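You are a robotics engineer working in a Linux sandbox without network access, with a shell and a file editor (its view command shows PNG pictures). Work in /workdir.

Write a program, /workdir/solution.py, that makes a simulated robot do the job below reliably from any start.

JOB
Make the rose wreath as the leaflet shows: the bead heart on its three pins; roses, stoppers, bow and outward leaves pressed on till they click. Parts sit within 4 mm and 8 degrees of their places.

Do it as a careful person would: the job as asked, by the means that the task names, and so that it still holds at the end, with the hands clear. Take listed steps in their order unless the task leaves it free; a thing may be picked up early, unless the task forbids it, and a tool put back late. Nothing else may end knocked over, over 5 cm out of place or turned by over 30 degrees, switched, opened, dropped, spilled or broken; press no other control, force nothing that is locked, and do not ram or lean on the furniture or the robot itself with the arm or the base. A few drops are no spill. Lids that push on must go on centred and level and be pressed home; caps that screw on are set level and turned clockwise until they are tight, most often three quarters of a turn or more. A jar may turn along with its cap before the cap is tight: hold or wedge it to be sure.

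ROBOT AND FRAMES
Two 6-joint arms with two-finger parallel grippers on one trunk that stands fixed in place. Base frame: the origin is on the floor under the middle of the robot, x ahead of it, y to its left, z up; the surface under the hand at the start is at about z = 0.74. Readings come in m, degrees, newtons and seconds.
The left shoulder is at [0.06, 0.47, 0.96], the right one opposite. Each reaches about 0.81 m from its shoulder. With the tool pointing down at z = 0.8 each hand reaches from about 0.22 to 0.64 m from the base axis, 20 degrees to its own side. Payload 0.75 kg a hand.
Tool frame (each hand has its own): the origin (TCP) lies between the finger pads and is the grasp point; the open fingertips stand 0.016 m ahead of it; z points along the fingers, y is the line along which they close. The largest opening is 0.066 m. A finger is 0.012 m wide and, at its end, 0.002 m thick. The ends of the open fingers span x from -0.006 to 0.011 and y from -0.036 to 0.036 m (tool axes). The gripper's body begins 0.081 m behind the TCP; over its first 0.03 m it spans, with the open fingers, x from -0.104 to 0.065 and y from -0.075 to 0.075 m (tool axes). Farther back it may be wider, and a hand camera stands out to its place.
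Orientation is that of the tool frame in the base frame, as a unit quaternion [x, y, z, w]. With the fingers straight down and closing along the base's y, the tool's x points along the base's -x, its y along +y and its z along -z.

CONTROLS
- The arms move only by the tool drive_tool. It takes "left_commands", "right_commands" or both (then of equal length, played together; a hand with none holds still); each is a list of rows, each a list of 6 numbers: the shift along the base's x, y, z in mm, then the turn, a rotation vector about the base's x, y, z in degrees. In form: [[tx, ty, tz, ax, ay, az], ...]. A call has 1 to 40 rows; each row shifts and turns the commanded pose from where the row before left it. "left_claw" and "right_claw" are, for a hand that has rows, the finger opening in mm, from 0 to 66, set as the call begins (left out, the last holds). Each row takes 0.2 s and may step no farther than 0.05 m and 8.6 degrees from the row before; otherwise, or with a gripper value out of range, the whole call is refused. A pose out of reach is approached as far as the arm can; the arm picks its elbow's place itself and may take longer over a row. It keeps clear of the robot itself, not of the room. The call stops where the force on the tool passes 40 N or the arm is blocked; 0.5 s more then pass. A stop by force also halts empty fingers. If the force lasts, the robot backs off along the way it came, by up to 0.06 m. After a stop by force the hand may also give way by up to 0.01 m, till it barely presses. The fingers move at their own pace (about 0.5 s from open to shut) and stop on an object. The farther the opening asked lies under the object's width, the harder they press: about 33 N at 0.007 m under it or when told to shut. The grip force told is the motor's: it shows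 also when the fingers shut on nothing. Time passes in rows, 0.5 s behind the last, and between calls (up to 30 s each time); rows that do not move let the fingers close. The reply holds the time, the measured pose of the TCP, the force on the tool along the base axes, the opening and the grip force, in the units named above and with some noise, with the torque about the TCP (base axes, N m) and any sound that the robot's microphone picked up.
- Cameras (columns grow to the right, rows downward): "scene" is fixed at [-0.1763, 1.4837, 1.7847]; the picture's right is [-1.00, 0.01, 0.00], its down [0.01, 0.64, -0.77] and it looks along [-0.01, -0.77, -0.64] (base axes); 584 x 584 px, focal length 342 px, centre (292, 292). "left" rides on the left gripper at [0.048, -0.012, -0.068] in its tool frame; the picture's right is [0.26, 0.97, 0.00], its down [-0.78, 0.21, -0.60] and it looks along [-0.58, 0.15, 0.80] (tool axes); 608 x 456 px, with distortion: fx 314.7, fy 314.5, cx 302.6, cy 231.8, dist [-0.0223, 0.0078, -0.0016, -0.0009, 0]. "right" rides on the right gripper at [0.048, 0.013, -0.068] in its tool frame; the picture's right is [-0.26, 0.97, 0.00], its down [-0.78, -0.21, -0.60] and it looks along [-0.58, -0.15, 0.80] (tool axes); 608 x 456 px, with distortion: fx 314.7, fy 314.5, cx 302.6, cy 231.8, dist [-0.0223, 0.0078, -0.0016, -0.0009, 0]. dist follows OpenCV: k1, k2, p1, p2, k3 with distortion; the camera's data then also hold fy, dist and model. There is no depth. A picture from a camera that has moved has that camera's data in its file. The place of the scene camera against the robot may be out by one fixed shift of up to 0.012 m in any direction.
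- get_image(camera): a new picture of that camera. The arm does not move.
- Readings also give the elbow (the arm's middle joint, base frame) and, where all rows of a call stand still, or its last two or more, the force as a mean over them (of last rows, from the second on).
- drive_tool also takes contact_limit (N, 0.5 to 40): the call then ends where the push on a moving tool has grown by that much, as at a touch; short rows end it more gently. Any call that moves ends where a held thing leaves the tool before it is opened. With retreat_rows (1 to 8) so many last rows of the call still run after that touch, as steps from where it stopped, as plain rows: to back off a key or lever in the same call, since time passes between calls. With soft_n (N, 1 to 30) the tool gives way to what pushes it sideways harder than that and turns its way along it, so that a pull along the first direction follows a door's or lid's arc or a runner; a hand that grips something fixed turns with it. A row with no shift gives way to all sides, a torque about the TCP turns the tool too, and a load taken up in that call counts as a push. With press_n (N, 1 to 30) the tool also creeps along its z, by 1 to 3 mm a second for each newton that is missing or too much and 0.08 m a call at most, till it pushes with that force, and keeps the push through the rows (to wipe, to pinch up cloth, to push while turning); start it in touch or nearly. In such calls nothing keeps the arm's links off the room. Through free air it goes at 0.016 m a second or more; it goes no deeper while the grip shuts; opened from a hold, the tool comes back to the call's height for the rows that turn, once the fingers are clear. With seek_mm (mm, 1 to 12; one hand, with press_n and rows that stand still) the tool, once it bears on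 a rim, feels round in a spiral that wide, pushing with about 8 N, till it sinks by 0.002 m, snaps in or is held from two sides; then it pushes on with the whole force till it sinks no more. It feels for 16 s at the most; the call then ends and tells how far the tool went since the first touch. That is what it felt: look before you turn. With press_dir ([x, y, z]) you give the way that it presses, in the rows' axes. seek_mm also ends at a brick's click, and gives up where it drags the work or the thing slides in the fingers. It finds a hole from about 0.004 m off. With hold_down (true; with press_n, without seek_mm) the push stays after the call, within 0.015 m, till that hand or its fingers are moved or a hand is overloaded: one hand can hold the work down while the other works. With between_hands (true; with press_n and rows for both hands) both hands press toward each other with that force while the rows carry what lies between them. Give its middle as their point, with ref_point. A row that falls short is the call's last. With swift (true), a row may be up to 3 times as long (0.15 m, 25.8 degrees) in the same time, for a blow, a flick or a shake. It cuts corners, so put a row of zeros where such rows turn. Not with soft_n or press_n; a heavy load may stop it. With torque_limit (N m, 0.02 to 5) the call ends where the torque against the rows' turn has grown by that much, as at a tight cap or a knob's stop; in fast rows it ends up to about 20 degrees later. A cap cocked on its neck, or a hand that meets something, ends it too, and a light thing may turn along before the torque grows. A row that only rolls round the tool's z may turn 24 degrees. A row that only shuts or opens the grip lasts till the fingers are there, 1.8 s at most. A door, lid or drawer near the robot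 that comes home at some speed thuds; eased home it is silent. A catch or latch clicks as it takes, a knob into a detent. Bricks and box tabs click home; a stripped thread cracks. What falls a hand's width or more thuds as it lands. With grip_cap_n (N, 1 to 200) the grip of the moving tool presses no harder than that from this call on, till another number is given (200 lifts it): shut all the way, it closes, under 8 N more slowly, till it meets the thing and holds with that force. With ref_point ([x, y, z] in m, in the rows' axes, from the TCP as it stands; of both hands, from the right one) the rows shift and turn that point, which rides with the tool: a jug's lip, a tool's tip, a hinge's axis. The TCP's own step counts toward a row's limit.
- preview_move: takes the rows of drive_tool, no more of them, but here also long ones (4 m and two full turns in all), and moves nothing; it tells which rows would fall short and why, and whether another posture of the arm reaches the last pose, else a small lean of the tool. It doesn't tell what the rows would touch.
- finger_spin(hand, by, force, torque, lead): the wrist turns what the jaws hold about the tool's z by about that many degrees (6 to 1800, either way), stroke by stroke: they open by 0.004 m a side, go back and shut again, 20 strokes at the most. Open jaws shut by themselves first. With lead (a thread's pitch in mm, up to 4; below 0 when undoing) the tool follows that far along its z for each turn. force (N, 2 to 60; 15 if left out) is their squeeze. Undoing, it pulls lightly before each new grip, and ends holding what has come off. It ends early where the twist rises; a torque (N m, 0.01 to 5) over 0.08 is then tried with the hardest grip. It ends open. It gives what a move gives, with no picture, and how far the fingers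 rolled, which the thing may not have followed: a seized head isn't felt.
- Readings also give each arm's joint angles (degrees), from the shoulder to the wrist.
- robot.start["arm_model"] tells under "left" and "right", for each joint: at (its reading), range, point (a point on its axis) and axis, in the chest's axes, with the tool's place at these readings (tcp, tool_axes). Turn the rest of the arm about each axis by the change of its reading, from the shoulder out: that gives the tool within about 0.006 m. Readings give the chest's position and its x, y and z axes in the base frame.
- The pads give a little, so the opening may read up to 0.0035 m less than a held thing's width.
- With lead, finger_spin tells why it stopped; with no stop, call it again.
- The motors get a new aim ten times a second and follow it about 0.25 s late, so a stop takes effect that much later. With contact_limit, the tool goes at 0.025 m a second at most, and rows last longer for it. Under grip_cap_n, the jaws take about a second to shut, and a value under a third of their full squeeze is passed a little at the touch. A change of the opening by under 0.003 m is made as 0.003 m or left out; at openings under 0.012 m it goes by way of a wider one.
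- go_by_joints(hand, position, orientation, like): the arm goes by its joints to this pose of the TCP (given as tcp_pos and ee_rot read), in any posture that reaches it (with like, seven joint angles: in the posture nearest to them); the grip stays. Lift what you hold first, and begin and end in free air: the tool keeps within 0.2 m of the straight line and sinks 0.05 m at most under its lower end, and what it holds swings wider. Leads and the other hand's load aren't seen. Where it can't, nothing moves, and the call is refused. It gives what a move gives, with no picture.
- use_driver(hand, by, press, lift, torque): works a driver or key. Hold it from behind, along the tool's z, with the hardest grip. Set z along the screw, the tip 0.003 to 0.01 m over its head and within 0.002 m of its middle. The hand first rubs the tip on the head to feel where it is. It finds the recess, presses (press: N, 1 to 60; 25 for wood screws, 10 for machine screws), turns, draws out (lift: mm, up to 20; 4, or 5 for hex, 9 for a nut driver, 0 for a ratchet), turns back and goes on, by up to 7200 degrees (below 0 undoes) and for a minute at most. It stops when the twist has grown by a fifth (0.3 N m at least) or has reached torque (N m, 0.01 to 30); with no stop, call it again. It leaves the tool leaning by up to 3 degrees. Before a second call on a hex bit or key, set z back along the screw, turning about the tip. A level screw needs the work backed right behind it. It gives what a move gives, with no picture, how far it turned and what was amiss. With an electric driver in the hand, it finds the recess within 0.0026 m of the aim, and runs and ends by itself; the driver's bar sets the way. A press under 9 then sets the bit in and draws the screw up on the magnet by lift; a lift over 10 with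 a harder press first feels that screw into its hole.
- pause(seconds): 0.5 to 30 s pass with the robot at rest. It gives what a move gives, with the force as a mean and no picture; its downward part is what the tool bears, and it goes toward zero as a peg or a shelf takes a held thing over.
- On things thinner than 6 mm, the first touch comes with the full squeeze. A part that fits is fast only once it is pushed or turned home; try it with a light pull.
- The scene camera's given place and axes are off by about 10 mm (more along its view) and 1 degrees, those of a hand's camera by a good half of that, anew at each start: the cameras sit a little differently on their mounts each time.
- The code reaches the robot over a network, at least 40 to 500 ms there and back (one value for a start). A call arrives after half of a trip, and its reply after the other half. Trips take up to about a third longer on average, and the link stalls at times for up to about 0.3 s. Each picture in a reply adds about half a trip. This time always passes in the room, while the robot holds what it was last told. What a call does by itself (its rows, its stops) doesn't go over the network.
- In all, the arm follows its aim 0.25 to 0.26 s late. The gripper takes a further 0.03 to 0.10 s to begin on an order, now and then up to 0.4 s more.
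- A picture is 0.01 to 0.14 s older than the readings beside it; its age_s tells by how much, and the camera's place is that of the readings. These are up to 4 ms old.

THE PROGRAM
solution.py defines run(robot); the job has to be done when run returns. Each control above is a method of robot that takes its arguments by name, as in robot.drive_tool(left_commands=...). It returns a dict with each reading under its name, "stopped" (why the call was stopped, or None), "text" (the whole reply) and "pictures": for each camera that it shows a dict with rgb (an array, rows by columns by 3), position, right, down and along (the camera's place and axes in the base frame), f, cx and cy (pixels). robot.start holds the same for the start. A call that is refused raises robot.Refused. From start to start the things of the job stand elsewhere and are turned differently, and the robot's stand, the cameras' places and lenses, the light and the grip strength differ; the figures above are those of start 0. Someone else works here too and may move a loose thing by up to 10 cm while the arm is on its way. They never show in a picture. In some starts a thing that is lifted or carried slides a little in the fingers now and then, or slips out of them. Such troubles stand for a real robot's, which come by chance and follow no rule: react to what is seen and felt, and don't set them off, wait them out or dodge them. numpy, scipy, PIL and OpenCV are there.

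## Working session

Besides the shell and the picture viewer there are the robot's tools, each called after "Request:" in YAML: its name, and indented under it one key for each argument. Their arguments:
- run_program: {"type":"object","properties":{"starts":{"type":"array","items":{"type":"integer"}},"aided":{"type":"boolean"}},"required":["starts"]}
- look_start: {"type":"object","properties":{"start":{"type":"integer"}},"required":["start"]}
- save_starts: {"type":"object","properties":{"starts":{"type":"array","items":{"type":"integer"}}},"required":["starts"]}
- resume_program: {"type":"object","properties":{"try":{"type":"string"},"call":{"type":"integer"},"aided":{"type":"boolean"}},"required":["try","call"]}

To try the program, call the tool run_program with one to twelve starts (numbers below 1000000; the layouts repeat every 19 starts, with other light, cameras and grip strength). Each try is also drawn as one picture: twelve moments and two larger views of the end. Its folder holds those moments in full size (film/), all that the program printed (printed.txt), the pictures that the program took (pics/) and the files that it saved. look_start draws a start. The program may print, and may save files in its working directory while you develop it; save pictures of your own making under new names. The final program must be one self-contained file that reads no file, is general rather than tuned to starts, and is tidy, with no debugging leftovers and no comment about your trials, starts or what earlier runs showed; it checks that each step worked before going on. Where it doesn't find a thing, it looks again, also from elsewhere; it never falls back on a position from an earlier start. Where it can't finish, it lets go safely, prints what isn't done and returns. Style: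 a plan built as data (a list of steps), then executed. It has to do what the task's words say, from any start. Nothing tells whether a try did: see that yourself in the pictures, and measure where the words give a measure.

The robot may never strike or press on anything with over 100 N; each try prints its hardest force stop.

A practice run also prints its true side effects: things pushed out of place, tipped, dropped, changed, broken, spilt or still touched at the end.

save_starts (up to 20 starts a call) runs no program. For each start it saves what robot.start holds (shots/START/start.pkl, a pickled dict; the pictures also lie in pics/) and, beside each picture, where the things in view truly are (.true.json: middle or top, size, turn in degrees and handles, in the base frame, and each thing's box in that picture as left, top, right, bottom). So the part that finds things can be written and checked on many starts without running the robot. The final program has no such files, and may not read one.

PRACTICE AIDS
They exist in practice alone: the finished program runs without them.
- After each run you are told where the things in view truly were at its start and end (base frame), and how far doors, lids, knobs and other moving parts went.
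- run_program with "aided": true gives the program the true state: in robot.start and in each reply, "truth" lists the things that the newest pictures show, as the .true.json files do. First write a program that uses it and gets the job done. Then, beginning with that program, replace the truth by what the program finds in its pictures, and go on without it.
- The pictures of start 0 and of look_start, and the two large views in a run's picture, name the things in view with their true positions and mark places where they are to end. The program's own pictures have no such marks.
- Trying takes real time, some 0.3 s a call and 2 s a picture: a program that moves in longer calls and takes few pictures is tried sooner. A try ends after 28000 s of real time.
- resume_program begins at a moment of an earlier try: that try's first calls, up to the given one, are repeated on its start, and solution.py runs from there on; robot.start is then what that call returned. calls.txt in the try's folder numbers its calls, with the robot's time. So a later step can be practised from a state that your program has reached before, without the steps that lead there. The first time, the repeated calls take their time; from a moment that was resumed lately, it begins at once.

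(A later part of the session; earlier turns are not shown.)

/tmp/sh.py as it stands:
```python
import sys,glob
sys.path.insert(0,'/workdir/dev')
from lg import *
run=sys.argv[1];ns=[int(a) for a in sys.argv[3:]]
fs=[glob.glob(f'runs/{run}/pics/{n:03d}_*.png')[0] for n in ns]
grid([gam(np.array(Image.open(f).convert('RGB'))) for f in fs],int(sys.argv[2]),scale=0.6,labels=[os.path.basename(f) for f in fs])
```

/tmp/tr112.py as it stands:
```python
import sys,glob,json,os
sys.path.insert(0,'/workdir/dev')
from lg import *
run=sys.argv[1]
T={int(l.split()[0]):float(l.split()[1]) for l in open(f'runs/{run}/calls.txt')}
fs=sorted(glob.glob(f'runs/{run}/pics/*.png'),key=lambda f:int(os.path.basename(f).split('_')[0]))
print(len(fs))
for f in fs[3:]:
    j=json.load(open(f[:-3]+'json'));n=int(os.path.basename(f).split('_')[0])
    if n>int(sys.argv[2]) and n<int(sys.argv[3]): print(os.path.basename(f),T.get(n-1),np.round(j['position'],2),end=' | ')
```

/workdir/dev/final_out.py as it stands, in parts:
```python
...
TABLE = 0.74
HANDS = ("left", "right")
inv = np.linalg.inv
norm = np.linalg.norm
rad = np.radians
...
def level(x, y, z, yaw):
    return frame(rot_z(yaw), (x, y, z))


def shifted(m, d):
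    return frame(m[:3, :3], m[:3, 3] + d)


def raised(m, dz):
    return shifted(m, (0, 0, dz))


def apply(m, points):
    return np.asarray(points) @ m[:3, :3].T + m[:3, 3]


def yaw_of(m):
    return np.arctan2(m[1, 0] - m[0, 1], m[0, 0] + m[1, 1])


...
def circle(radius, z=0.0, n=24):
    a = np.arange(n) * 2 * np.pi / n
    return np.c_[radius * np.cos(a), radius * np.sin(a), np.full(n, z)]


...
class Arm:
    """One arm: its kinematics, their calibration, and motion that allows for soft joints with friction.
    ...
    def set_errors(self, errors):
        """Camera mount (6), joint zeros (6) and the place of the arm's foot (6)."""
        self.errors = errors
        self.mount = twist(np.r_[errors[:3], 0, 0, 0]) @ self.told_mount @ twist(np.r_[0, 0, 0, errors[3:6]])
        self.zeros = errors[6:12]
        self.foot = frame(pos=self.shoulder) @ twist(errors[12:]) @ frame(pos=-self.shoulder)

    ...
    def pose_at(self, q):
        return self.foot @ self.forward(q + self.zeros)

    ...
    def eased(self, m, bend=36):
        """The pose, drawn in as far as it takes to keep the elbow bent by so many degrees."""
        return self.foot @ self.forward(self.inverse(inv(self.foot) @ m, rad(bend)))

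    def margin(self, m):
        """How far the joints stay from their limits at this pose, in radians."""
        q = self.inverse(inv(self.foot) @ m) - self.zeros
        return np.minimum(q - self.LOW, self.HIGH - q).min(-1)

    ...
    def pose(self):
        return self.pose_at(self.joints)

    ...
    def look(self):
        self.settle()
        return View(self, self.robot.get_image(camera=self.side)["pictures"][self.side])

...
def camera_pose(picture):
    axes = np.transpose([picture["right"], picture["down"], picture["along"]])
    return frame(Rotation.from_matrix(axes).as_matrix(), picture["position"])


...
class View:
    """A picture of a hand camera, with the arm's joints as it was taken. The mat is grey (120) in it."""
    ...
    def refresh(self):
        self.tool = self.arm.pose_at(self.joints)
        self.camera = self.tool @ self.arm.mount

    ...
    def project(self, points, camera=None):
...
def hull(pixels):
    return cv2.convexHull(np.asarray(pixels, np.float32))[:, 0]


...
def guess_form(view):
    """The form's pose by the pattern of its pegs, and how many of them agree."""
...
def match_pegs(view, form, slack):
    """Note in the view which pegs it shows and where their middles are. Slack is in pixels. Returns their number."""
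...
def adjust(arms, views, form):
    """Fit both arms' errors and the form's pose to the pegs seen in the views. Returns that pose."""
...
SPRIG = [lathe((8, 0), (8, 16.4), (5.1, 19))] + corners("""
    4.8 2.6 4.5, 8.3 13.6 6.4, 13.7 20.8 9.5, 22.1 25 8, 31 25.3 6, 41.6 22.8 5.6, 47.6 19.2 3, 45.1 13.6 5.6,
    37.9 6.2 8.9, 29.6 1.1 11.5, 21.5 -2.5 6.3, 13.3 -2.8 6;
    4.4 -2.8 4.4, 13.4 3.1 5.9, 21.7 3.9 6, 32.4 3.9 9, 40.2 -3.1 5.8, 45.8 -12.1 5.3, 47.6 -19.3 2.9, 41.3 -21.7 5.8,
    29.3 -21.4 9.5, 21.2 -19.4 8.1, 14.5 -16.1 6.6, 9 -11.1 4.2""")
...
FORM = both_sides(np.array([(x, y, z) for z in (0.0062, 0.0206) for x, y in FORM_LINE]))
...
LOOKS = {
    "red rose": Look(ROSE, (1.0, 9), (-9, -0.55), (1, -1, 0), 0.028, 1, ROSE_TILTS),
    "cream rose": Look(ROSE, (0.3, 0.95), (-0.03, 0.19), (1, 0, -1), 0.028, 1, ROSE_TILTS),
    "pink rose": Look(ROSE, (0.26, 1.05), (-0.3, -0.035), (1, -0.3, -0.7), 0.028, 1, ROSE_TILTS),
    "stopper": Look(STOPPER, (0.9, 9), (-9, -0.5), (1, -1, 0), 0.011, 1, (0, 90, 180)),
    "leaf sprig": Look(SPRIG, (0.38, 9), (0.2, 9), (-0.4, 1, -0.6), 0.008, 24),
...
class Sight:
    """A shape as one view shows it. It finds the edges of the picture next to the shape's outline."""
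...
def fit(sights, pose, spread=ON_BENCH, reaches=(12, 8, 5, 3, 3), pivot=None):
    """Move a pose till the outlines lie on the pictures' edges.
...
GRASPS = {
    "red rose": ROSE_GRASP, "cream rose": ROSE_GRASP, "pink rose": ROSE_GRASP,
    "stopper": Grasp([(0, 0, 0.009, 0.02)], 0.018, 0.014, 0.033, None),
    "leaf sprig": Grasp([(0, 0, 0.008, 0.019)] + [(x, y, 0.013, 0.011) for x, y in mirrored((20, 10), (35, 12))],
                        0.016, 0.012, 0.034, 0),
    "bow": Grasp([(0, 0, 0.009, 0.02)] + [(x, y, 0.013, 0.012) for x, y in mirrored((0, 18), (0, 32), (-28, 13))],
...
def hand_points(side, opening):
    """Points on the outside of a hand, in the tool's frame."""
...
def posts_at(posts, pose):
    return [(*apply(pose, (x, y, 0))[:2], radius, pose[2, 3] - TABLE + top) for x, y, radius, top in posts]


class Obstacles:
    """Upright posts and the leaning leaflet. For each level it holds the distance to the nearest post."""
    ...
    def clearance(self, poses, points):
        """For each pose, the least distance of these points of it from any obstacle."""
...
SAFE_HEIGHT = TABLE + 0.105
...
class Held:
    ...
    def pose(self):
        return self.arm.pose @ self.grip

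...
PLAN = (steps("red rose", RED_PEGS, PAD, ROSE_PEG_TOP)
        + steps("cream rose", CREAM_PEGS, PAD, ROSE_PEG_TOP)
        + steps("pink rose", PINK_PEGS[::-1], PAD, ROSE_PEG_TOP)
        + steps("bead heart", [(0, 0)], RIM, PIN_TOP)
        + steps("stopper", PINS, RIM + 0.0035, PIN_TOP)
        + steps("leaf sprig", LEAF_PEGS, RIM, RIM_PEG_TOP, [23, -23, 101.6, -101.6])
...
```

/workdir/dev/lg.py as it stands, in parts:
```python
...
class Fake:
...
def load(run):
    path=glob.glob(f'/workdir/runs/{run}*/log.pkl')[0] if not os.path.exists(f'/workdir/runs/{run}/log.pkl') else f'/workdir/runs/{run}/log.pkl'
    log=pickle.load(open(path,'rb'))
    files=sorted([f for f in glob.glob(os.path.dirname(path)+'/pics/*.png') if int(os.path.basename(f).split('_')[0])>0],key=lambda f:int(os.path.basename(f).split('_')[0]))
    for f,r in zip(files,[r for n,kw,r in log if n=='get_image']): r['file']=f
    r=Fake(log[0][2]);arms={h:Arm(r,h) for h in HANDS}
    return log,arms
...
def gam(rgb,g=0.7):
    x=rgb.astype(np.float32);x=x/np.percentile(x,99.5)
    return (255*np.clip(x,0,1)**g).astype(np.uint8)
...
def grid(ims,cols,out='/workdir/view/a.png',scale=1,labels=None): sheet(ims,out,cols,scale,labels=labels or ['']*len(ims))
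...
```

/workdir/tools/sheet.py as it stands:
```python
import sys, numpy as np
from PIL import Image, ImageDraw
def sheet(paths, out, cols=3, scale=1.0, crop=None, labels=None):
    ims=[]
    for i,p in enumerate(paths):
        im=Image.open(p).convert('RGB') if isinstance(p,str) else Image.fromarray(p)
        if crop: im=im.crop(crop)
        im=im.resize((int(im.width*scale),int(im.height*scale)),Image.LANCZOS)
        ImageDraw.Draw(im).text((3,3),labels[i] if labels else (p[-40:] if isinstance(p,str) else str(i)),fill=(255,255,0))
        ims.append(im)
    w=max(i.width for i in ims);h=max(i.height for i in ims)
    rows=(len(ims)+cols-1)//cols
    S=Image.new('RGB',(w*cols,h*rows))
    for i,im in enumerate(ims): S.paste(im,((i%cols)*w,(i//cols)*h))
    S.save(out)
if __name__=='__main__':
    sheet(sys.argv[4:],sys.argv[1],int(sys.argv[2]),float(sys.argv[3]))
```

View /workdir/view/a.png

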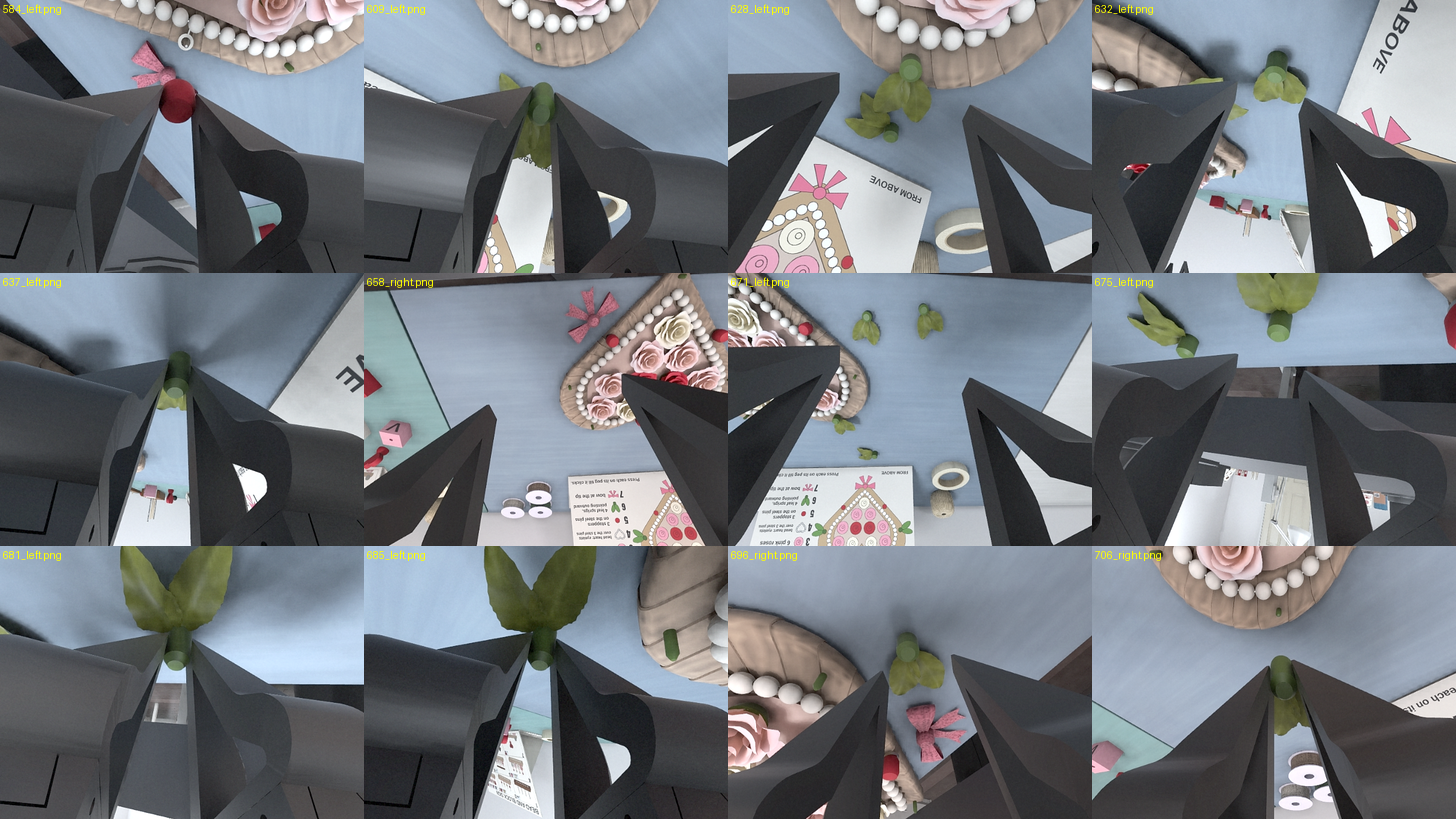

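```bash
cd /workdir; python3 /tmp/tr112.py 037_start112 0 560 | sed 's/\.png//g' | cut -c1-6000
```

```text
212
005_left 7.1 [0.32 0.13 1.01] | 009_left 14.7 [0.32 0.04 0.99] | 012_left 20.0 [ 0.33 -0.02  1.02] | 016_left 26.4 [0.28 0.15 0.91] | 020_left 32.4 [0.29 0.19 0.9 ] | 024_left 39.8 [0.47 0.16 1.02] | 028_left 45.9 [0.38 0.15 0.99] | 033_left 57.0 [0.36 0.08 0.98] | 036_left 61.5 [0.29 0.05 0.92] | 043_right 69.7 [ 0.31 -0.02  1.01] | 048_right 81.0 [ 0.37 -0.05  1.  ] | 053_right 88.4 [ 0.44 -0.07  1.03] | 057_right 94.0 [ 0.31 -0.06  0.92] | 061_right 99.5 [ 0.3  -0.02  0.92] | 066_right 110.1 [0.28 0.07 1.03] | 071_right 115.6 [0.29 0.02 1.01] | 076_right 124.1 [ 0.3  -0.05  0.99] | 081_right 132.4 [ 0.4  -0.04  0.93] | 085_right 140.7 [ 0.4  -0.12  1.09] | 088_right 145.5 [ 0.4  -0.36  1.1 ] | 092_right 164.6 [ 0.18 -0.35  1.1 ] | 095_right 168.1 [ 0.18 -0.11  1.1 ] | 100_left 174.1 [0.41 0.2  1.09] | 104_left 182.3 [0.43 0.5  1.09] | 107_left 184.8 [0.18 0.5  1.1 ] | 111_left 192.2 [0.19 0.22 1.09] | 116_right 199.6 [ 0.54 -0.36  0.86] | 123_right 216.9 [ 0.57 -0.36  0.82] | 127_right 221.7 [0.34 0.01 0.96] | 131_right 234.2 [0.36 0.04 0.9 ] | 149_right 261.9 [ 0.34 -0.15  0.9 ] | 154_right 269.1 [ 0.34 -0.17  0.83] | 160_right 279.0 [0.35 0.01 0.97] | 164_right 288.3 [0.37 0.01 0.91] | 180_right 317.1 [ 0.37 -0.29  0.91] | 185_right 325.9 [ 0.37 -0.29  0.85] | 189_right 331.5 [0.19 0.05 0.88] | 199_left 355.1 [0.28 0.02 0.89] | 204_left 362.0 [0.28 0.02 0.85] | 207_left 366.5 [0.47 0.18 0.99] | 211_left 372.3 [0.47 0.16 0.93] | 229_right 411.8 [ 0.54 -0.23  0.87] | 235_right 418.1 [ 0.57 -0.22  0.82] | 239_right 422.7 [0.38 0.03 0.94] | 244_right 431.6 [0.39 0.03 0.91] | 260_right 458.6 [ 0.36 -0.31  0.91] | 265_right 464.9 [ 0.36 -0.33  0.84] | 271_right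 475.1 [0.28 0.03 0.97] | 275_right 483.8 [0.29 0.04 0.92] | 289_right 502.1 [ 0.49 -0.32  0.9 ] | 294_right 510.9 [ 0.5  -0.33  0.84] | 298_right 517.8 [0.32 0.05 0.98] | 303_right 525.2 [0.33 0.05 0.92] | 318_right 547.7 [ 0.4  -0.27  0.9 ] | 323_right 555.2 [ 0.43 -0.27  0.83] | 327_right 561.7 [0.31 0.06 0.95] | 330_right 566.5 [0.31 0.06 0.91] | 350_right 599.8 [ 0.35 -0.17  0.9 ] | 356_right 609.3 [ 0.37 -0.16  0.84] | 359_right 616.4 [ 0.37 -0.04  0.98] | 362_right 621.1 [ 0.37 -0.03  0.92] | 379_left 648.3 [ 0.27 -0.06  0.88] | 385_left 657.9 [ 0.26 -0.08  0.82] | 388_left 662.6 [0.31 0.18 0.97] | 392_left 673.2 [0.35 0.18 0.9 ] | 407_right 701.0 [ 0.45 -0.19  0.88] | 415_right 725.2 [ 0.46 -0.18  0.84] | 420_right 740.8 [ 0.47 -0.09  0.96] | 424_right 744.3 [ 0.47 -0.07  0.92] | 437_right 770.5 [ 0.5  -0.13  0.87] | 445_right 779.8 [ 0.52 -0.12  0.82] | 449_right 787.8 [0.3  0.03 0.85] | 460_left 803.4 [0.28 0.01 0.89] | 465_left 809.6 [0.27 0.01 0.84] | 469_left 815.0 [0.44 0.12 0.98] | 472_left 821.1 [0.44 0.14 0.92] | 488_left 845.1 [0.28 0.48 0.9 ] | 494_left 854.9 [0.28 0.48 0.83] | 497_left 865.5 [0.28 0.48 0.89] | 504_right 873.7 [ 0.28 -0.    1.01] | 509_right 883.3 [ 0.28 -0.    1.01] | 514_right 891.2 [ 0.28 -0.    1.01] | 521_right 906.3 [ 0.28 -0.    1.01] | 525_left 911.4 [0.44 0.29 0.87] | 531_left 921.5 [0.46 0.28 0.82] | 534_left 924.4 [0.42 0.05 0.95] | 537_left 928.1 [0.44 0.06 0.89] | 550_left 951.6 [0.42 0.39 0.9 ] | 555_left 962.3 [0.42 0.4  0.83] | 559_left 965.7 [0.3  0.17 0.97] | 
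```

```bash
cd /workdir; python3 /tmp/sh.py 037_start112 4 95 111 388 420 424 469 472 504 514 521 534 559
```

```text
(no output)
```

View /workdir/view/a.png

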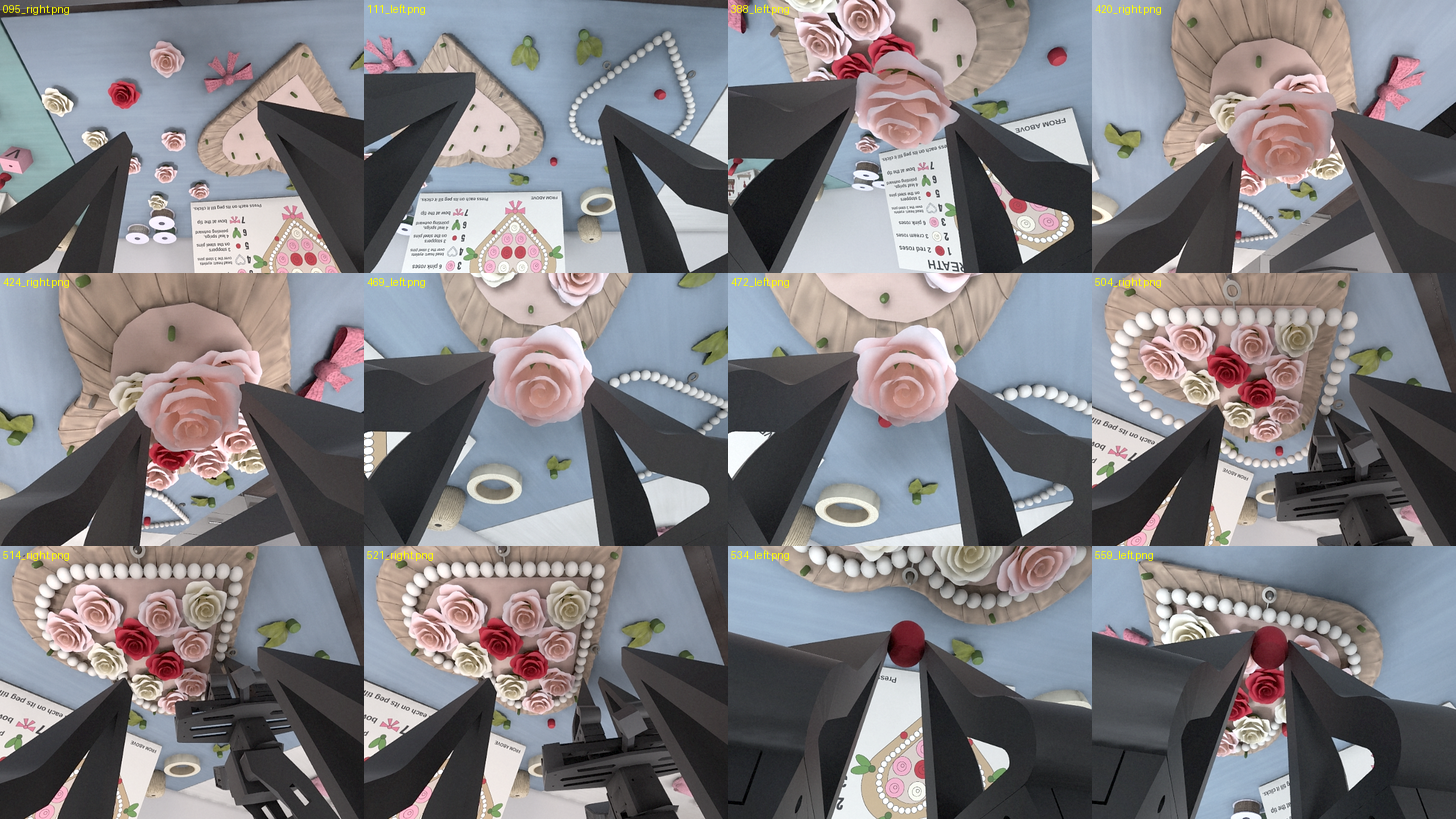

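Request:
save_starts:
  starts: [112]

```text
shots/112: start.pkl, pics/000_scene.true.json, pics/000_right.true.json, pics/000_left.true.json
```

```bash
cd /workdir; cat > /tmp/off.py <<'E'
import sys,glob,json,os
sys.path.insert(0,'/workdir/dev')
from lg import *
def offline(run,start):
    st=pickle.load(open(f'/workdir/shots/{start}/start.pkl','rb'));r=Fake(st);arms={h:Arm(r,h) for h in HANDS}
    fs=sorted(glob.glob(f'/workdir/runs/{run}/pics/*.png'),key=lambda f:int(os.path.basename(f).split('_')[0]))[3:]
    V=[]
    for f in fs:
        n,side=os.path.basename(f)[:-4].split('_');a=arms[side];j=json.load(open(f[:-3]+'json'));j['rgb']=np.array(Image.open(f).convert('RGB'))
        a.reply=dict(a.reply);a.reply[side+'_tcp_pos']=(camera_pose(j)@inv(a.told_mount))[:3,3];a.reply[side+'_grip_width']=0.066
        v=View(a,j);v.n=int(n);V.append(v)
    return st,arms,V
if __name__=='__main__':
    st,arms,V=offline('037_start112',112)
    A=list(arms.values());form=level(0.383,0.07,TABLE,0);form=max([guess_form(v) for v in V[:2]],key=lambda g:g[1])[0];vs=[]
    for v in [v for v in V if v.n<=81]:
        v.refresh()
        if match_pegs(v,form,70)>=6: vs.append(v);form=adjust(A,vs,form)
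    print(len(vs),form[:2,3],np.degrees(yaw_of(form)))
    pickle.dump(([a.errors for a in A],form),open('/tmp/c112.pkl','wb'))
    for v in V:
        v.refresh()
        if v.n>81 and norm(v.tool[:2,3]-form[:2,3])<0.2 and v.n<830:
            best=None
            for s in [(0,0,0),*circle(0.012,n=6),*circle(0.03,n=8)]:
                r=fit([Sight(v,FORM,LOOKS['form'].mix)],shifted(form,s),np.array([.005,.005,1e-5,1e-4,1e-4,.01]),(20,12,8,5,3))
                if best is None or r.quality*min(r.seen,60)>best.quality*min(best.seen,60): best=r
            if best.quality>0.5 and best.seen>40: form=best.pose
            print(v.n,v.arm.side[0],(best.pose[:2,3]*1e3).round(),'%.0f q%.2f n%d'%(np.degrees(yaw_of(best.pose)),best.quality,best.seen),end=' | ')
E
sleep 20; ls shots/112; python3 /tmp/off.py
```

```text
pics
start.pkl
18 [0.3807 0.0676] -0.307976879774722
100 l [380.  68.] -0 q0.92 n101 | 127 r [380.  65.] -0 q0.72 n134 | 131 r [404.  89.] -0 q0.54 n95 | 160 r [383.  72.] -1 q0.59 n155 | 164 r [383.  72.] -1 q0.65 n81 | 189 r [383.  71.] 0 q0.71 n216 | 199 l [383.  69.] -0 q0.81 n18 | 204 l [383.  70.] 0 q0.54 n17 | 207 l [383.  70.] -0 q0.71 n185 | 211 l [383.  69.] -0 q0.80 n130 | 239 r [378.  70.] -0 q0.74 n26 | 244 r [379.  71.] -0 q0.62 n17 | 271 r [383.  66.] -0 q0.64 n186 | 275 r [383.  67.] 0 q0.75 n161 | 298 r [384.  69.] -0 q0.58 n136 | 303 r [384.  70.] -0 q0.73 n93 | 327 r [383.  66.] -0 q0.67 n138 | 330 r [383.  66.] -1 q0.70 n94 | 359 r [381.  66.] -1 q0.63 n169 | 362 r [380.  66.] -0 q0.57 n94 | 388 l [380.  64.] 0 q0.63 n171 | 392 l [380.  64.] 0 q0.59 n84 | 420 r [379.  66.] -0 q0.59 n213 | 424 r [379.  67.] -1 q0.55 n209 | 449 r [387.  57.] -1 q0.34 n7 | 460 l [383.  70.] -1 q0.67 n15 | 465 l [378.  64.] -1 q0.55 n14 | 469 l [377.  64.] -1 q0.63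 n110 | 472 l [377.  64.] -1 q0.69 n60 | 504 r [377.  69.] -1 q0.79 n237 | 509 r [377.  69.] -0 q0.68 n237 | 514 r [376.  69.] -0 q0.67 n237 | 521 r [376.  69.] -0 q0.80 n237 | 534 l [376.  70.] -1 q0.81 n27 | 537 l [376.  70.] -1 q0.69 n26 | 559 l [382.  66.] -1 q0.71 n312 | 562 l [382.  66.] -1 q0.70 n289 | 584 l [382.  68.] -1 q0.91 n88 | 587 l [381.  68.] -1 q0.78 n29 | 609 l [381.  68.] -1 q0.86 n24 | 612 l [381.  67.] -1 q0.82 n23 | 628 l [378.  69.] -1 q0.71 n22 | 662 l [421.  99.] -1 q0.18 n132 | 675 l [364.  86.] -1 q0.46 n2 | 681 l [382.  68.] -1 q0.00 n0 | 706 r [378.  38.] -1 q0.13 n52 | 709 r [393.  79.] -1 q0.08 n18 | 723 r [369.  57.] -1 q0.16 n16 | 735 l [354.  64.] -0 q0.32 n142 | 738 l [376.  84.] -1 q0.33 n56 | 751 l [380.  87.] -1 q0.43 n72 | 759 l [384.  99.] -1 q0.05 n18 | 777 r [410.  71.] -1 q0.26 n242 | 781 l [378.  40.] -1 q0.22 n20 | 786 l [351.  66.] -1 q0.32 n5 | 800 l [411.  68.] -1 q0.47 n5 | 808 r [423.  64.] -1 q0.12 n106 | 821 l [401.  73.] -1 q0.11 n144 | 
```

```bash
cd /workdir; sed -n 60,90p dev/lg.py; sed -n 626,650p runs/037_start112/calls.txt | tr '\n' ';'; cat > /tmp/o2.py <<'E'
import sys
sys.path.insert(0,'/tmp')
from off import *
st,arms,V=offline('037_start112',112);E,form=pickle.load(open('/tmp/c112.pkl','rb'))
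for a,e in zip(arms.values(),E): a.set_errors(e)
form=level(0.379,0.068,TABLE,rad(-1));ims=[];L=[]
line=np.vstack([FORM_LINE,FORM_LINE[::-1]*(1,-1)]);line=np.c_[line,np.full(len(line),0.018)]
for v in V:
    if v.n in(628,632,637,649,658,671):
        v.refresh();im=gam(v.raw).copy()
        for f,c in((form,(255,0,0)),(level(0.313,0.026,TABLE,0),(0,255,0))):
            P=apply(f,line);ok=((P-v.camera[:3,3])@v.camera[:3,2])>0.03
            for p in v.project(P[ok]): cv2.circle(im,tuple(int(x) for x in p),3,c,-1)
        ims.append(im);L.append(str(v.n));print(v.n,v.tool[:3,3],v.tool[:3,2])
grid(ims,3,scale=0.8,labels=L)
E
python3 /tmp/o2.py
```

```text
def draw(v,pts,col=(0,255,0),im=None,s=2,g=0.7,r=1):
    if im is None: im=cv2.resize(gam(v.rgb,g),None,fx=s,fy=s,interpolation=cv2.INTER_CUBIC)
    for u in v.project(pts).reshape(-1,2): cv2.circle(im,tuple(int(x) for x in np.clip((u+0.5)*s-0.5,-1e4,1e4)*16),r*16,col,-1,cv2.LINE_AA,4)
    return im
def truth_conv(form,truth):
    c=np.array([t for t in truth if 'form' in t['name']][0]['centre'])
    return lambda t:level(*apply(form,[t['centre'][0]-c[0]+0.012,t['centre'][1]-c[1],0]),rad(t['yaw'])+yaw_of(form))
def ortho(v,M,z,half=0.04,n=200):
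    g=(np.arange(n)+0.5)/n*2*half-half;X,Y=np.meshgrid(g,-g)
    return sample(v.rgb,v.project(apply(M,np.stack([X,Y,X*0+z],-1))))
def closeups(run,name):
    V,arms,form=views_of(run,('close','survey'));conv=truth_conv(form,sum([v.truth for v in V],[]));out=[]
    for v in V:
        if v.note['tag']=='close' and name in v.note['name']:
            c=[t for t in v.truth if t['name']==v.note['name'].replace('_part','')]
            if c:
                t=min(c,key=lambda t:norm(conv(t)[:3,3]-v.note['p']));v.part=conv(t);v.t=t;v.run=run;out.append(v)
    return out
def overlay(v,pieces,pose,im=None,col=(0,0,255),s=1.5):
    if im is None: im=cv2.resize(gam(v.rgb,0.7),None,fx=s,fy=s,interpolation=cv2.INTER_CUBIC)
    for u in Sight(v,pieces,(1,0,0)).outline(pose)[1]: cv2.circle(im,tuple(int(x) for x in ((u+0.5)*s-0.5)*16),12,col,-1,cv2.LINE_AA,4)
    return im
def crop(im,v,p,half,s=1.5):
    c=np.clip((v.project(p)*s).astype(int),-200,1100)+600;h=int(half*s);return np.pad(im,((600,900),(600,900),(0,0)))[c[1]-h:c[1]+h,c[0]-h:c[0]+h]
626 1099.7 s drive_tool;627 1100.6 s drive_tool;628 1100.8 s get_image;629 1102.5 s drive_tool;630 1104.5 s drive_tool;631 1106.0 s drive_tool;632 1107.6 s drive_tool;633 1108.7 s drive_tool;634 1110.2 s drive_tool;635 1112.5 s drive_tool;636 1118.0 s drive_tool;637 1124.5 s drive_tool;638 1125.4 s drive_tool;639 1125.6 s get_image;640 1127.7 s drive_tool;641 1129.5 s drive_tool;642 1131.3 s drive_tool;643 1132.2 s drive_tool;644 1132.4 s get_image;645 1141.3 s drive_tool;646 1142.9 s drive_tool;647 1143.8 s drive_tool;648 1144.1 s get_image;649 1145.9 s drive_tool;650 1146.9 s drive_tool;628 [0.5261 0.1635 0.8411] [ 0.0103 -0.0045 -0.9999]
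632 [0.5987 0.2213 0.8131] [-0.1268 -0.4359 -0.891 ]
637 [0.5958 0.1944 0.7613] [-0.1031 -0.4389 -0.8926]
649 [ 0.4513 -0.1707  1.0201] [ 0.0723 -0.0025 -0.9974]
658 [ 0.23   -0.1625  1.0216] [-0.0133 -0.0145 -0.9998]
671 [0.2319 0.2619 1.0267] [-0.0137  0.0222 -0.9997]
```

View /workdir/view/a.png

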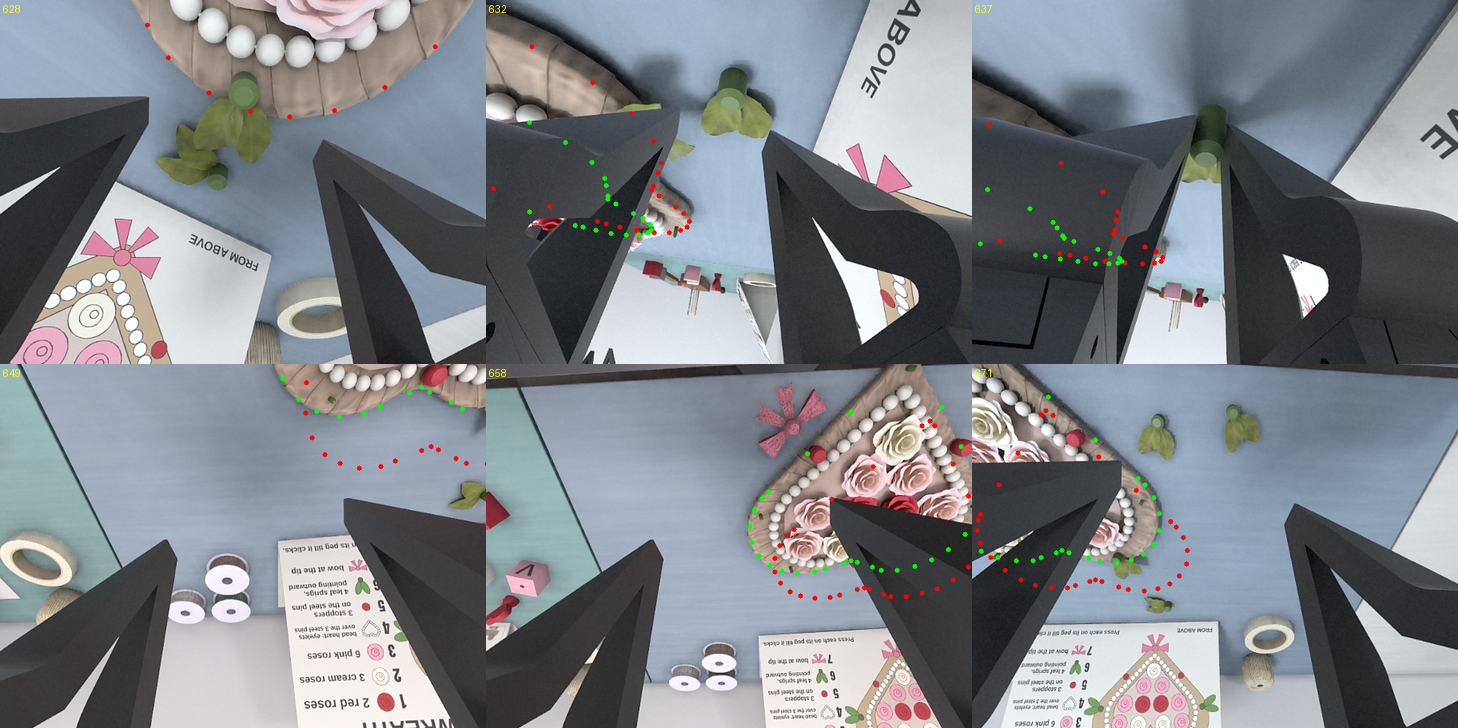

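```bash
cd /workdir; python3 - <<'E'
import glob,os
C=[l.split() for l in open('runs/037_start112/calls.txt')]
G=[c for c in C if c[3]=='get_image']
fs=sorted(glob.glob('runs/037_start112/pics/*.png'),key=lambda f:int(os.path.basename(f).split('_')[0]))[3:]
print(len(G),len(fs))
for g,f in zip(G,fs):
    if 600<int(os.path.basename(f)[:3])<660: print(g[:2],os.path.basename(f))
print(';'.join(' '.join(c[:2])+c[3][0] for c in C[630:665]))
E
```

```text
209 209
['547', '947.6'] 601_left.png
['552', '954.5'] 606_left.png
['555', '962.5'] 609_left.png
['558', '965.7'] 612_left.png
['573', '986.9'] 628_left.png
['577', '997.1'] 632_left.png
['582', '1004.5'] 637_left.png
['593', '1029.0'] 649_right.png
['596', '1033.4'] 652_right.png
['599', '1037.8'] 655_right.png
['602', '1042.1'] 658_right.png
631 1106.0d;632 1107.6d;633 1108.7d;634 1110.2d;635 1112.5d;636 1118.0d;637 1124.5d;638 1125.4d;639 1125.6g;640 1127.7d;641 1129.5d;642 1131.3d;643 1132.2d;644 1132.4g;645 1141.3d;646 1142.9d;647 1143.8d;648 1144.1g;649 1145.9d;650 1146.9d;651 1147.1g;652 1149.0d;653 1150.8d;654 1153.1d;655 1155.0d;656 1156.7d;657 1158.5d;658 1159.5d;659 1160.7d;660 1162.2d;661 1164.3d;662 1165.8d;663 1166.7d;664 1167.6d;665 1167.9g
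```

```bash
cd /workdir; sed -n 573,594p runs/037_start112/calls.txt | tr '\n' ';'; cp solution.py /tmp/final_037.py; cat > solution.py <<'E'
def run(robot):
    s = robot.start
    print(s["text"][:900] if "text" in s else list(s))
    r = robot.get_image(camera="scene")
    print([(t["name"], t["centre"]) for t in r.get("truth", []) if "form" in t["name"] or "sprig" in t["name"] or "bow" in t["name"]])
    r = robot.get_image(camera="left")
    print([(t["name"], t["centre"]) for t in r.get("truth", []) if "form" in t["name"] or "sprig" in t["name"] or "bow" in t["name"]])
E
```

```text
573 986.9 s get_image;574 994.4 s drive_tool;575 995.9 s drive_tool;576 996.8 s drive_tool;577 997.1 s get_image;578 999.3 s drive_tool;579 1001.2 s drive_tool;580 1003.3 s drive_tool;581 1004.2 s drive_tool;582 1004.5 s get_image;583 1007.7 s drive_tool;584 1010.2 s drive_tool;585 1012.4 s drive_tool;586 1014.5 s drive_tool;587 1015.6 s drive_tool;588 1016.9 s drive_tool;589 1019.2 s drive_tool;590 1024.4 s drive_tool;591 1027.9 s drive_tool;592 1028.8 s drive_tool;593 1029.0 s get_image;594 1032.3 s drive_tool;
```

Request:
resume_program:
  try: "037_start112"
  call: 583
  aided: true

```text
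start 112: the program ran to its end; ended at 1008 s after 2 calls; force stops 0; side effects: rw form is still touched; rw leaf2 is still touched; rw leaf3 is still touched; picture: runs/039_start112/film.png
truly, at the start (base frame, m): pegged heart form middle [0.392, 0.07, 0.762], turned -90.0 degrees; leaf sprig middle [0.252, 0.307, 0.75], turned -65.0 degrees; leaf sprig middle [0.268, 0.201, 0.75], turned -103.0 degrees; leaf sprig middle [0.55, 0.437, 0.75], turned 133.0 degrees; leaf sprig middle [0.598, 0.177, 0.75], turned -179.0 degrees; eyelet bead heart middle [0.344, 0.431, 0.747], turned -93.0 degrees; cream silk rose middle [0.64, -0.212, 0.76], turned 121.0 degrees; cream silk rose middle [0.324, -0.364, 0.76], turned 114.0 degrees; cream silk rose middle [0.411, -0.317, 0.76], turned -89.0 degrees; pink silk rose middle [0.593, -0.092, 0.76], turned -70.0 degrees; pink silk rose middle [0.257, -0.151, 0.76], turned 116.0 degrees; red silk rose middle [0.312, -0.235, 0.76], turned 3.0 degrees; red silk rose middle [0.647, -0.354, 0.76], turned -79.0 degrees; pink silk rose middle [0.421, -0.149, 0.76], turned -98.0 degrees; pink silk rose middle [0.49, -0.259, 0.76], turned -82.0 degrees; pink silk rose middle [0.56, -0.341, 0.76], turned 85.0 degrees
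truly, at the end (base frame, m): pegged heart form middle [0.309, 0.01, 0.807], turned -86.0 degrees; leaf sprig middle [0.252, 0.307, 0.75], turned -65.0 degrees; leaf sprig middle [0.438, 0.099, 0.902], turned -65.0 degrees; leaf sprig middle [0.478, 0.09, 0.903], turned -145.0 degrees; eyelet bead heart middle [0.307, 0.006, 0.816], turned -86.0 degrees; cream silk rose middle [0.373, -0.035, 0.838], turned 122.0 degrees; cream silk rose middle [0.235, 0.006, 0.804], turned -68.0 degrees; cream silk rose middle [0.368, 0.033, 0.863], turned -66.0 degrees; red silk rose middle [0.323, -0.024, 0.824], turned 153.0 degrees; red silk rose middle [0.319, 0.027, 0.843], turned -31.0 degrees; pink silk rose middle [0.324, -0.074, 0.806], turned -77.0 degrees; pink silk rose middle [0.273, 0.03, 0.827], turned -59.0 degrees; pink silk rose middle [0.372, -0.086, 0.818], turned 131.0 degrees; red stopper middle [0.411, -0.001, 0.858], turned 73.0 degrees; red letter block middle [0.336, -0.54, 0.761], turned -76.0 degrees; leaflet middle [0.754, 0.097, 0.873], turned -87.0 degrees
clock: 1007.7
left_tcp_pos: [0.4668, 0.1072, 0.9188]
left_ee_rot: [0.57, 0.787, -0.1, 0.216]
left_ft_force: [-2.0, 3.1, -1.9]
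left_wrist_torque: [0.16, 0.01, 0.06]
left_grip_width: 0.0109
left_grasp_force: 32.8
left_joint angles: [38.0, 24.9, 0.0, 86.9, 15.0, 43.6, -42.5]
left_elbow: [0.2021, 0.3591, 1.2071]
right_tcp_pos: [0.3017, -0.4161, 0.9935]
right_ee_rot: [-0.068, 0.997, 0.026, 0.019]
right_ft_force: [0.3, 0.3, -0.8]
right_wrist_torque: [-0.05, 0.03, -0.01]
right_grip_width: 0.066
right_grasp_force: 0.1
right_joint angles: [10.4, -21.3, 0.0, 124.4, 2.8, 74.4, 1.9]
right_elbow: [0.0081, -0.48, 1.2611]
left joints allow a turn about the tool's z of: [130.0, -220.0]
chest position: [0.0002, 0.0001, 0.96]
chest axes: [[1.0, -0.0001, -0.0001], [0.0001, 1.0, -0.0001], [0.0001, 0.0001, 1.0]]
stops so far: 1
stopped in row 12 (left hand): the arm was blocked (hand on something outside); t
[('pegged heart form', [0.309, 0.01, 0.807]), ('leaf sprig', [0.252, 0.307, 0.75]), ('leaf sprig', [0.268, 0.201, 0.75]), ('leaf sprig', [0.438, 0.099, 0.902]), ('leaf sprig', [0.478, 0.09, 0.903])]
[('pegged heart form', [0.309, 0.01, 0.807]), ('leaf sprig', [0.252, 0.307, 0.75]), ('leaf sprig', [0.438, 0.099, 0.902]), ('leaf sprig', [0.478, 0.09, 0.903])]
```

```bash
cd /workdir; cp /tmp/final_037.py solution.py; ls -dt runs/* | head -2; cat $(ls -dt runs/* | head -1)/printed.txt | cut -c1-1200
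```

```text
runs/039_start112
runs/037_start112
clock: 1007.7
left_tcp_pos: [0.4668, 0.1072, 0.9188]
left_ee_rot: [0.57, 0.787, -0.1, 0.216]
left_ft_force: [-2.0, 3.1, -1.9]
left_wrist_torque: [0.16, 0.01, 0.06]
left_grip_width: 0.0109
left_grasp_force: 32.8
left_joint angles: [38.0, 24.9, 0.0, 86.9, 15.0, 43.6, -42.5]
left_elbow: [0.2021, 0.3591, 1.2071]
right_tcp_pos: [0.3017, -0.4161, 0.9935]
right_ee_rot: [-0.068, 0.997, 0.026, 0.019]
right_ft_force: [0.3, 0.3, -0.8]
right_wrist_torque: [-0.05, 0.03, -0.01]
right_grip_width: 0.066
right_grasp_force: 0.1
right_joint angles: [10.4, -21.3, 0.0, 124.4, 2.8, 74.4, 1.9]
right_elbow: [0.0081, -0.48, 1.2611]
left joints allow a turn about the tool's z of: [130.0, -220.0]
chest position: [0.0002, 0.0001, 0.96]
chest axes: [[1.0, -0.0001, -0.0001], [0.0001, 1.0, -0.0001], [0.0001, 0.0001, 1.0]]
stops so far: 1
stopped in row 12 (left hand): the arm was blocked (hand on something outside); t
[('pegged heart form', [0.309, 0.01, 0.807]), ('leaf sprig', [0.252, 0.307, 0.75]), ('leaf sprig', [0.268, 0.201, 0.75]), ('leaf sprig', [0.438, 0.099, 0.902]), ('leaf sprig', [0.478, 0.09, 0.903])]
[('pegged heart form', [0.309, 0.01, 0.807]), ('leaf sprig', [0.252, 0.307, 0.75]), ('leaf sprig', [0.438, 0.099, 0.902]), ('leaf sprig', [0.478, 0.09, 0.903])]
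```

```bash
cd /workdir; md5sum solution.py; ls runs/039_start112/pics runs/039_start112/film; python3 - <<'E'
import sys,glob
sys.path.insert(0,'/workdir/dev')
from lg import *
fs=sorted(glob.glob('runs/039_start112/pics/*.png'))
ims=[]
for f in fs[-2:]:
    im=np.array(Image.open(f).convert('RGB'))
    if 'scene' in f: im=cv2.resize(im[170:380,0:280],(608,456),interpolation=cv2.INTER_CUBIC)
    ims.append(gam(im))
ims.append(gam(np.array(Image.open('runs/037_start112/pics/632_left.png').convert('RGB'))))
ims.append(gam(np.array(Image.open('runs/037_start112/pics/637_left.png').convert('RGB'))))
grid(ims,2)
E
```

```text
e51cdbebb8a82dfbfc924f2b25fe3b88  solution.py
runs/039_start112/film:
00_0s.png
01_37s.png
02_75s.png
03_110s.png
04_170s.png
05_244s.png
06_347s.png
07_484s.png
08_673s.png
09_788s.png
10_927s.png
11_1008s.png

runs/039_start112/pics:
640_scene.json
640_scene.png
641_left.json
641_left.png
```

View /workdir/view/a.png

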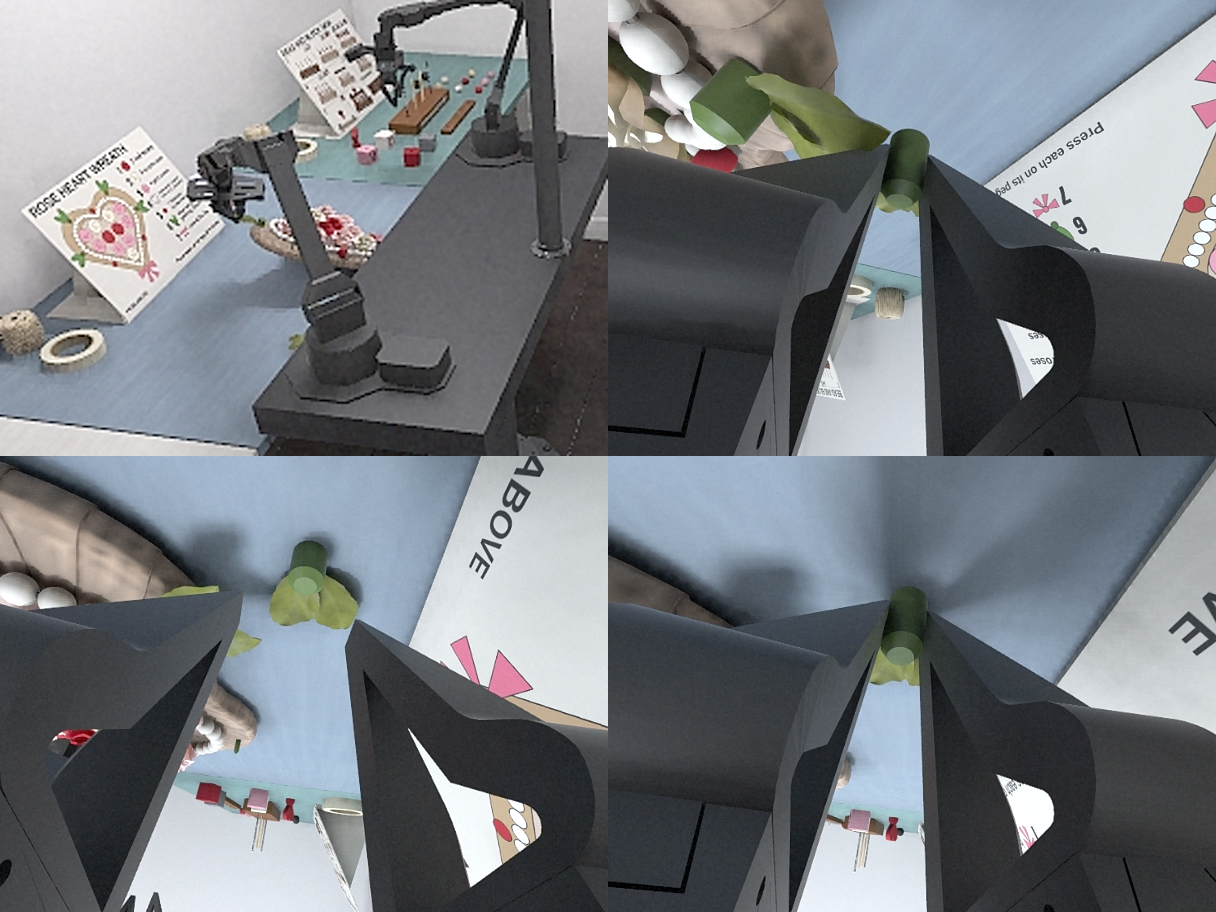

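```bash
cd /workdir; cat > /tmp/o3.py <<'E'
import sys
sys.path.insert(0,'/tmp')
from off import *
st,arms,V=offline('037_start112',112);E,form=pickle.load(open('/tmp/c112.pkl','rb'))
for a,e in zip(arms.values(),E): a.set_errors(e)
form=level(0.379,0.068,TABLE,rad(-1))
v=[v for v in V if v.n==637][0];v.refresh();a=v.arm;here=v.tool
print('q',np.degrees(v.joints),'margin',np.degrees(a.margin(here)))
first=a.eased(raised(here,SAFE_HEIGHT+0.005-here[2,3]));print('drift mm',(first-here)[:3,3]*1e3)
seat=form@PLAN[15].slot;ob=Obstacles(posts_at(GRASPS['leaf sprig'].posts,seat),None)
for name,P in(('as flown',a.pose_at(np.array(a.line(here,first,0.006)))),('straight',np.array([raised(here,z) for z in np.arange(1,16)*0.006]))):
    print(name,(ob.clearance(P,hand_points('left',0.011))*1e3).round())
print('open',ob.clearance(here,hand_points('left',0.034)))
for v in V:
    v.refresh()
    if v.tool[2,3]<0.79: print(v.n,(norm((v.arm.eased(raised(v.tool,0.085))-v.tool)[:2,3])*1e3).round(),end='; ')
E
python3 /tmp/o3.py; grep -n "eased" src/*.py | cut -c1-170
```

```text
q [-18.911   66.5741  39.9038 -26.7602  72.4189  91.9973] margin 3.4258789418072797
drift mm [-13.0114   4.3877  87.1347]
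as flown [17. 17. 19. 19. 20. 30. 30. 30. 30. 30. 30. 30. 30. 30. 30.]
straight [17. 19. 21. 21. 24. 30. 30. 30. 30. 30. 30. 30. 30. 30. 30.]
open 0.005690469406545162
123 0.0; 154 0.0; 185 0.0; 204 0.0; 235 0.0; 265 0.0; 294 0.0; 323 0.0; 356 0.0; 385 23.0; 415 0.0; 445 1.0; 465 0.0; 494 0.0; 531 0.0; 555 0.0; 581 0.0; 606 0.0; 637 13.0; 681 0.0; 685 8.0; 701 0.0; 732 0.0; 770 0.0; src/b_arm.py:59:    def eased(self, m, bend=36):
src/h_bench.py:66:        first, last = (arm.eased(raised(m, max(lowest - m[2, 3], 0))) for m in (here, pose))
src/h_bench.py:71:            if norm(arm.eased(pose) - pose) > 0.001:  # a long swing may overshoot: near full reach, aim the rest anew
src/h_bench.py:90:        return [*arm.joints_for(arm.eased(poses[:-1])), q1]
src/j_job.py:409:        return max((arm.eased(shifted(seat, shift) @ inv(held.grip), 26) @ held.grip for shift in shifts), key=merit)
```

```bash
cd /workdir; cat > /tmp/o4.py <<'E'
import sys
sys.path.insert(0,'/tmp')
from off import *
st,arms,V=offline('037_start112',112);E,form=pickle.load(open('/tmp/c112.pkl','rb'))
for a,e in zip(arms.values(),E): a.set_errors(e)
form=level(0.379,0.068,TABLE,rad(-1));look=LOOKS['leaf sprig']
D={v.n:v for v in V}
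for v in V: v.refresh()
seat=fit([Sight(D[628],SPRIG,look.mix)],form@PLAN[15].slot,np.array([.003,.003,1e-4,1e-4,1e-4,.1])).pose
r=fit([Sight(D[632],SPRIG,look.mix)],level(0.593,0.193,TABLE,rad(-89)),reaches=(20,12,8,5,3));print(r.quality,r.pose[:2,3],seat[:3,3])
ob=Obstacles(posts_at(GRASPS['leaf sprig'].posts,seat),None)
print('loose sprig to placed leaves, seen from above, mm',ob.clearance(raised(r.pose,0.01),np.vstack(SPRIG))*1e3)
im=np.full((400,400,3),255,np.uint8)
for P,c in((seat,(0,140,0)),(r.pose,(220,0,0)),(shifted(r.pose,(-0.004,0.001,0)),(255,170,170))):
    for p in SPRIG: cv2.polylines(im,[np.int32(hull((apply(P,p)[:,:2]-(0.5,0.115))*3000))],True,c,2)
grid([im],1)
E
python3 /tmp/o4.py; grep -n -i "form" runs/036_start93/out.txt | tail -14 | cut -c1-170
```

```text
0.9325047738999114 [0.5943 0.1935] [0.5221 0.1641 0.763 ]
loose sprig to placed leaves, seen from above, mm 1.2186027597635984
318:   form [-4.88, 9.38] 2.07 q 0.38 193
319:   form [4.77, 4.27] 1.76 q 0.21 204
320:   form [-1.03, 9.61] 1.18 q 0.37 186
321:   form [-5.55, 9.59] 1.58 q 0.4 192
322:   form [-7.99, 6.45] 1.9 q 0.24 202
323:   form [-4.04, -3.61] 0.79 q 0.14 225
324:   form [6.0, -5.37] 1.55 q 0.13 223
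325:leaf sprig: the form is no longer where it was
326:TROUBLE the form is no longer where it was call 746 [(None, 'snap', 0.011, [0.414, -0.091, 0.841])]
327:   form [-7.2, 4.43] 4.5 q 0.66 569
340:   form [2.28, 0.69] 5.97 q 0.86 269
347:   form [-1.0, -1.88] 5.89 q 0.83 140
357:   form [-0.48, 1.44] 5.65 q 0.9 295
364:   form [0.61, 2.03] 5.68 q 0.86 32
```

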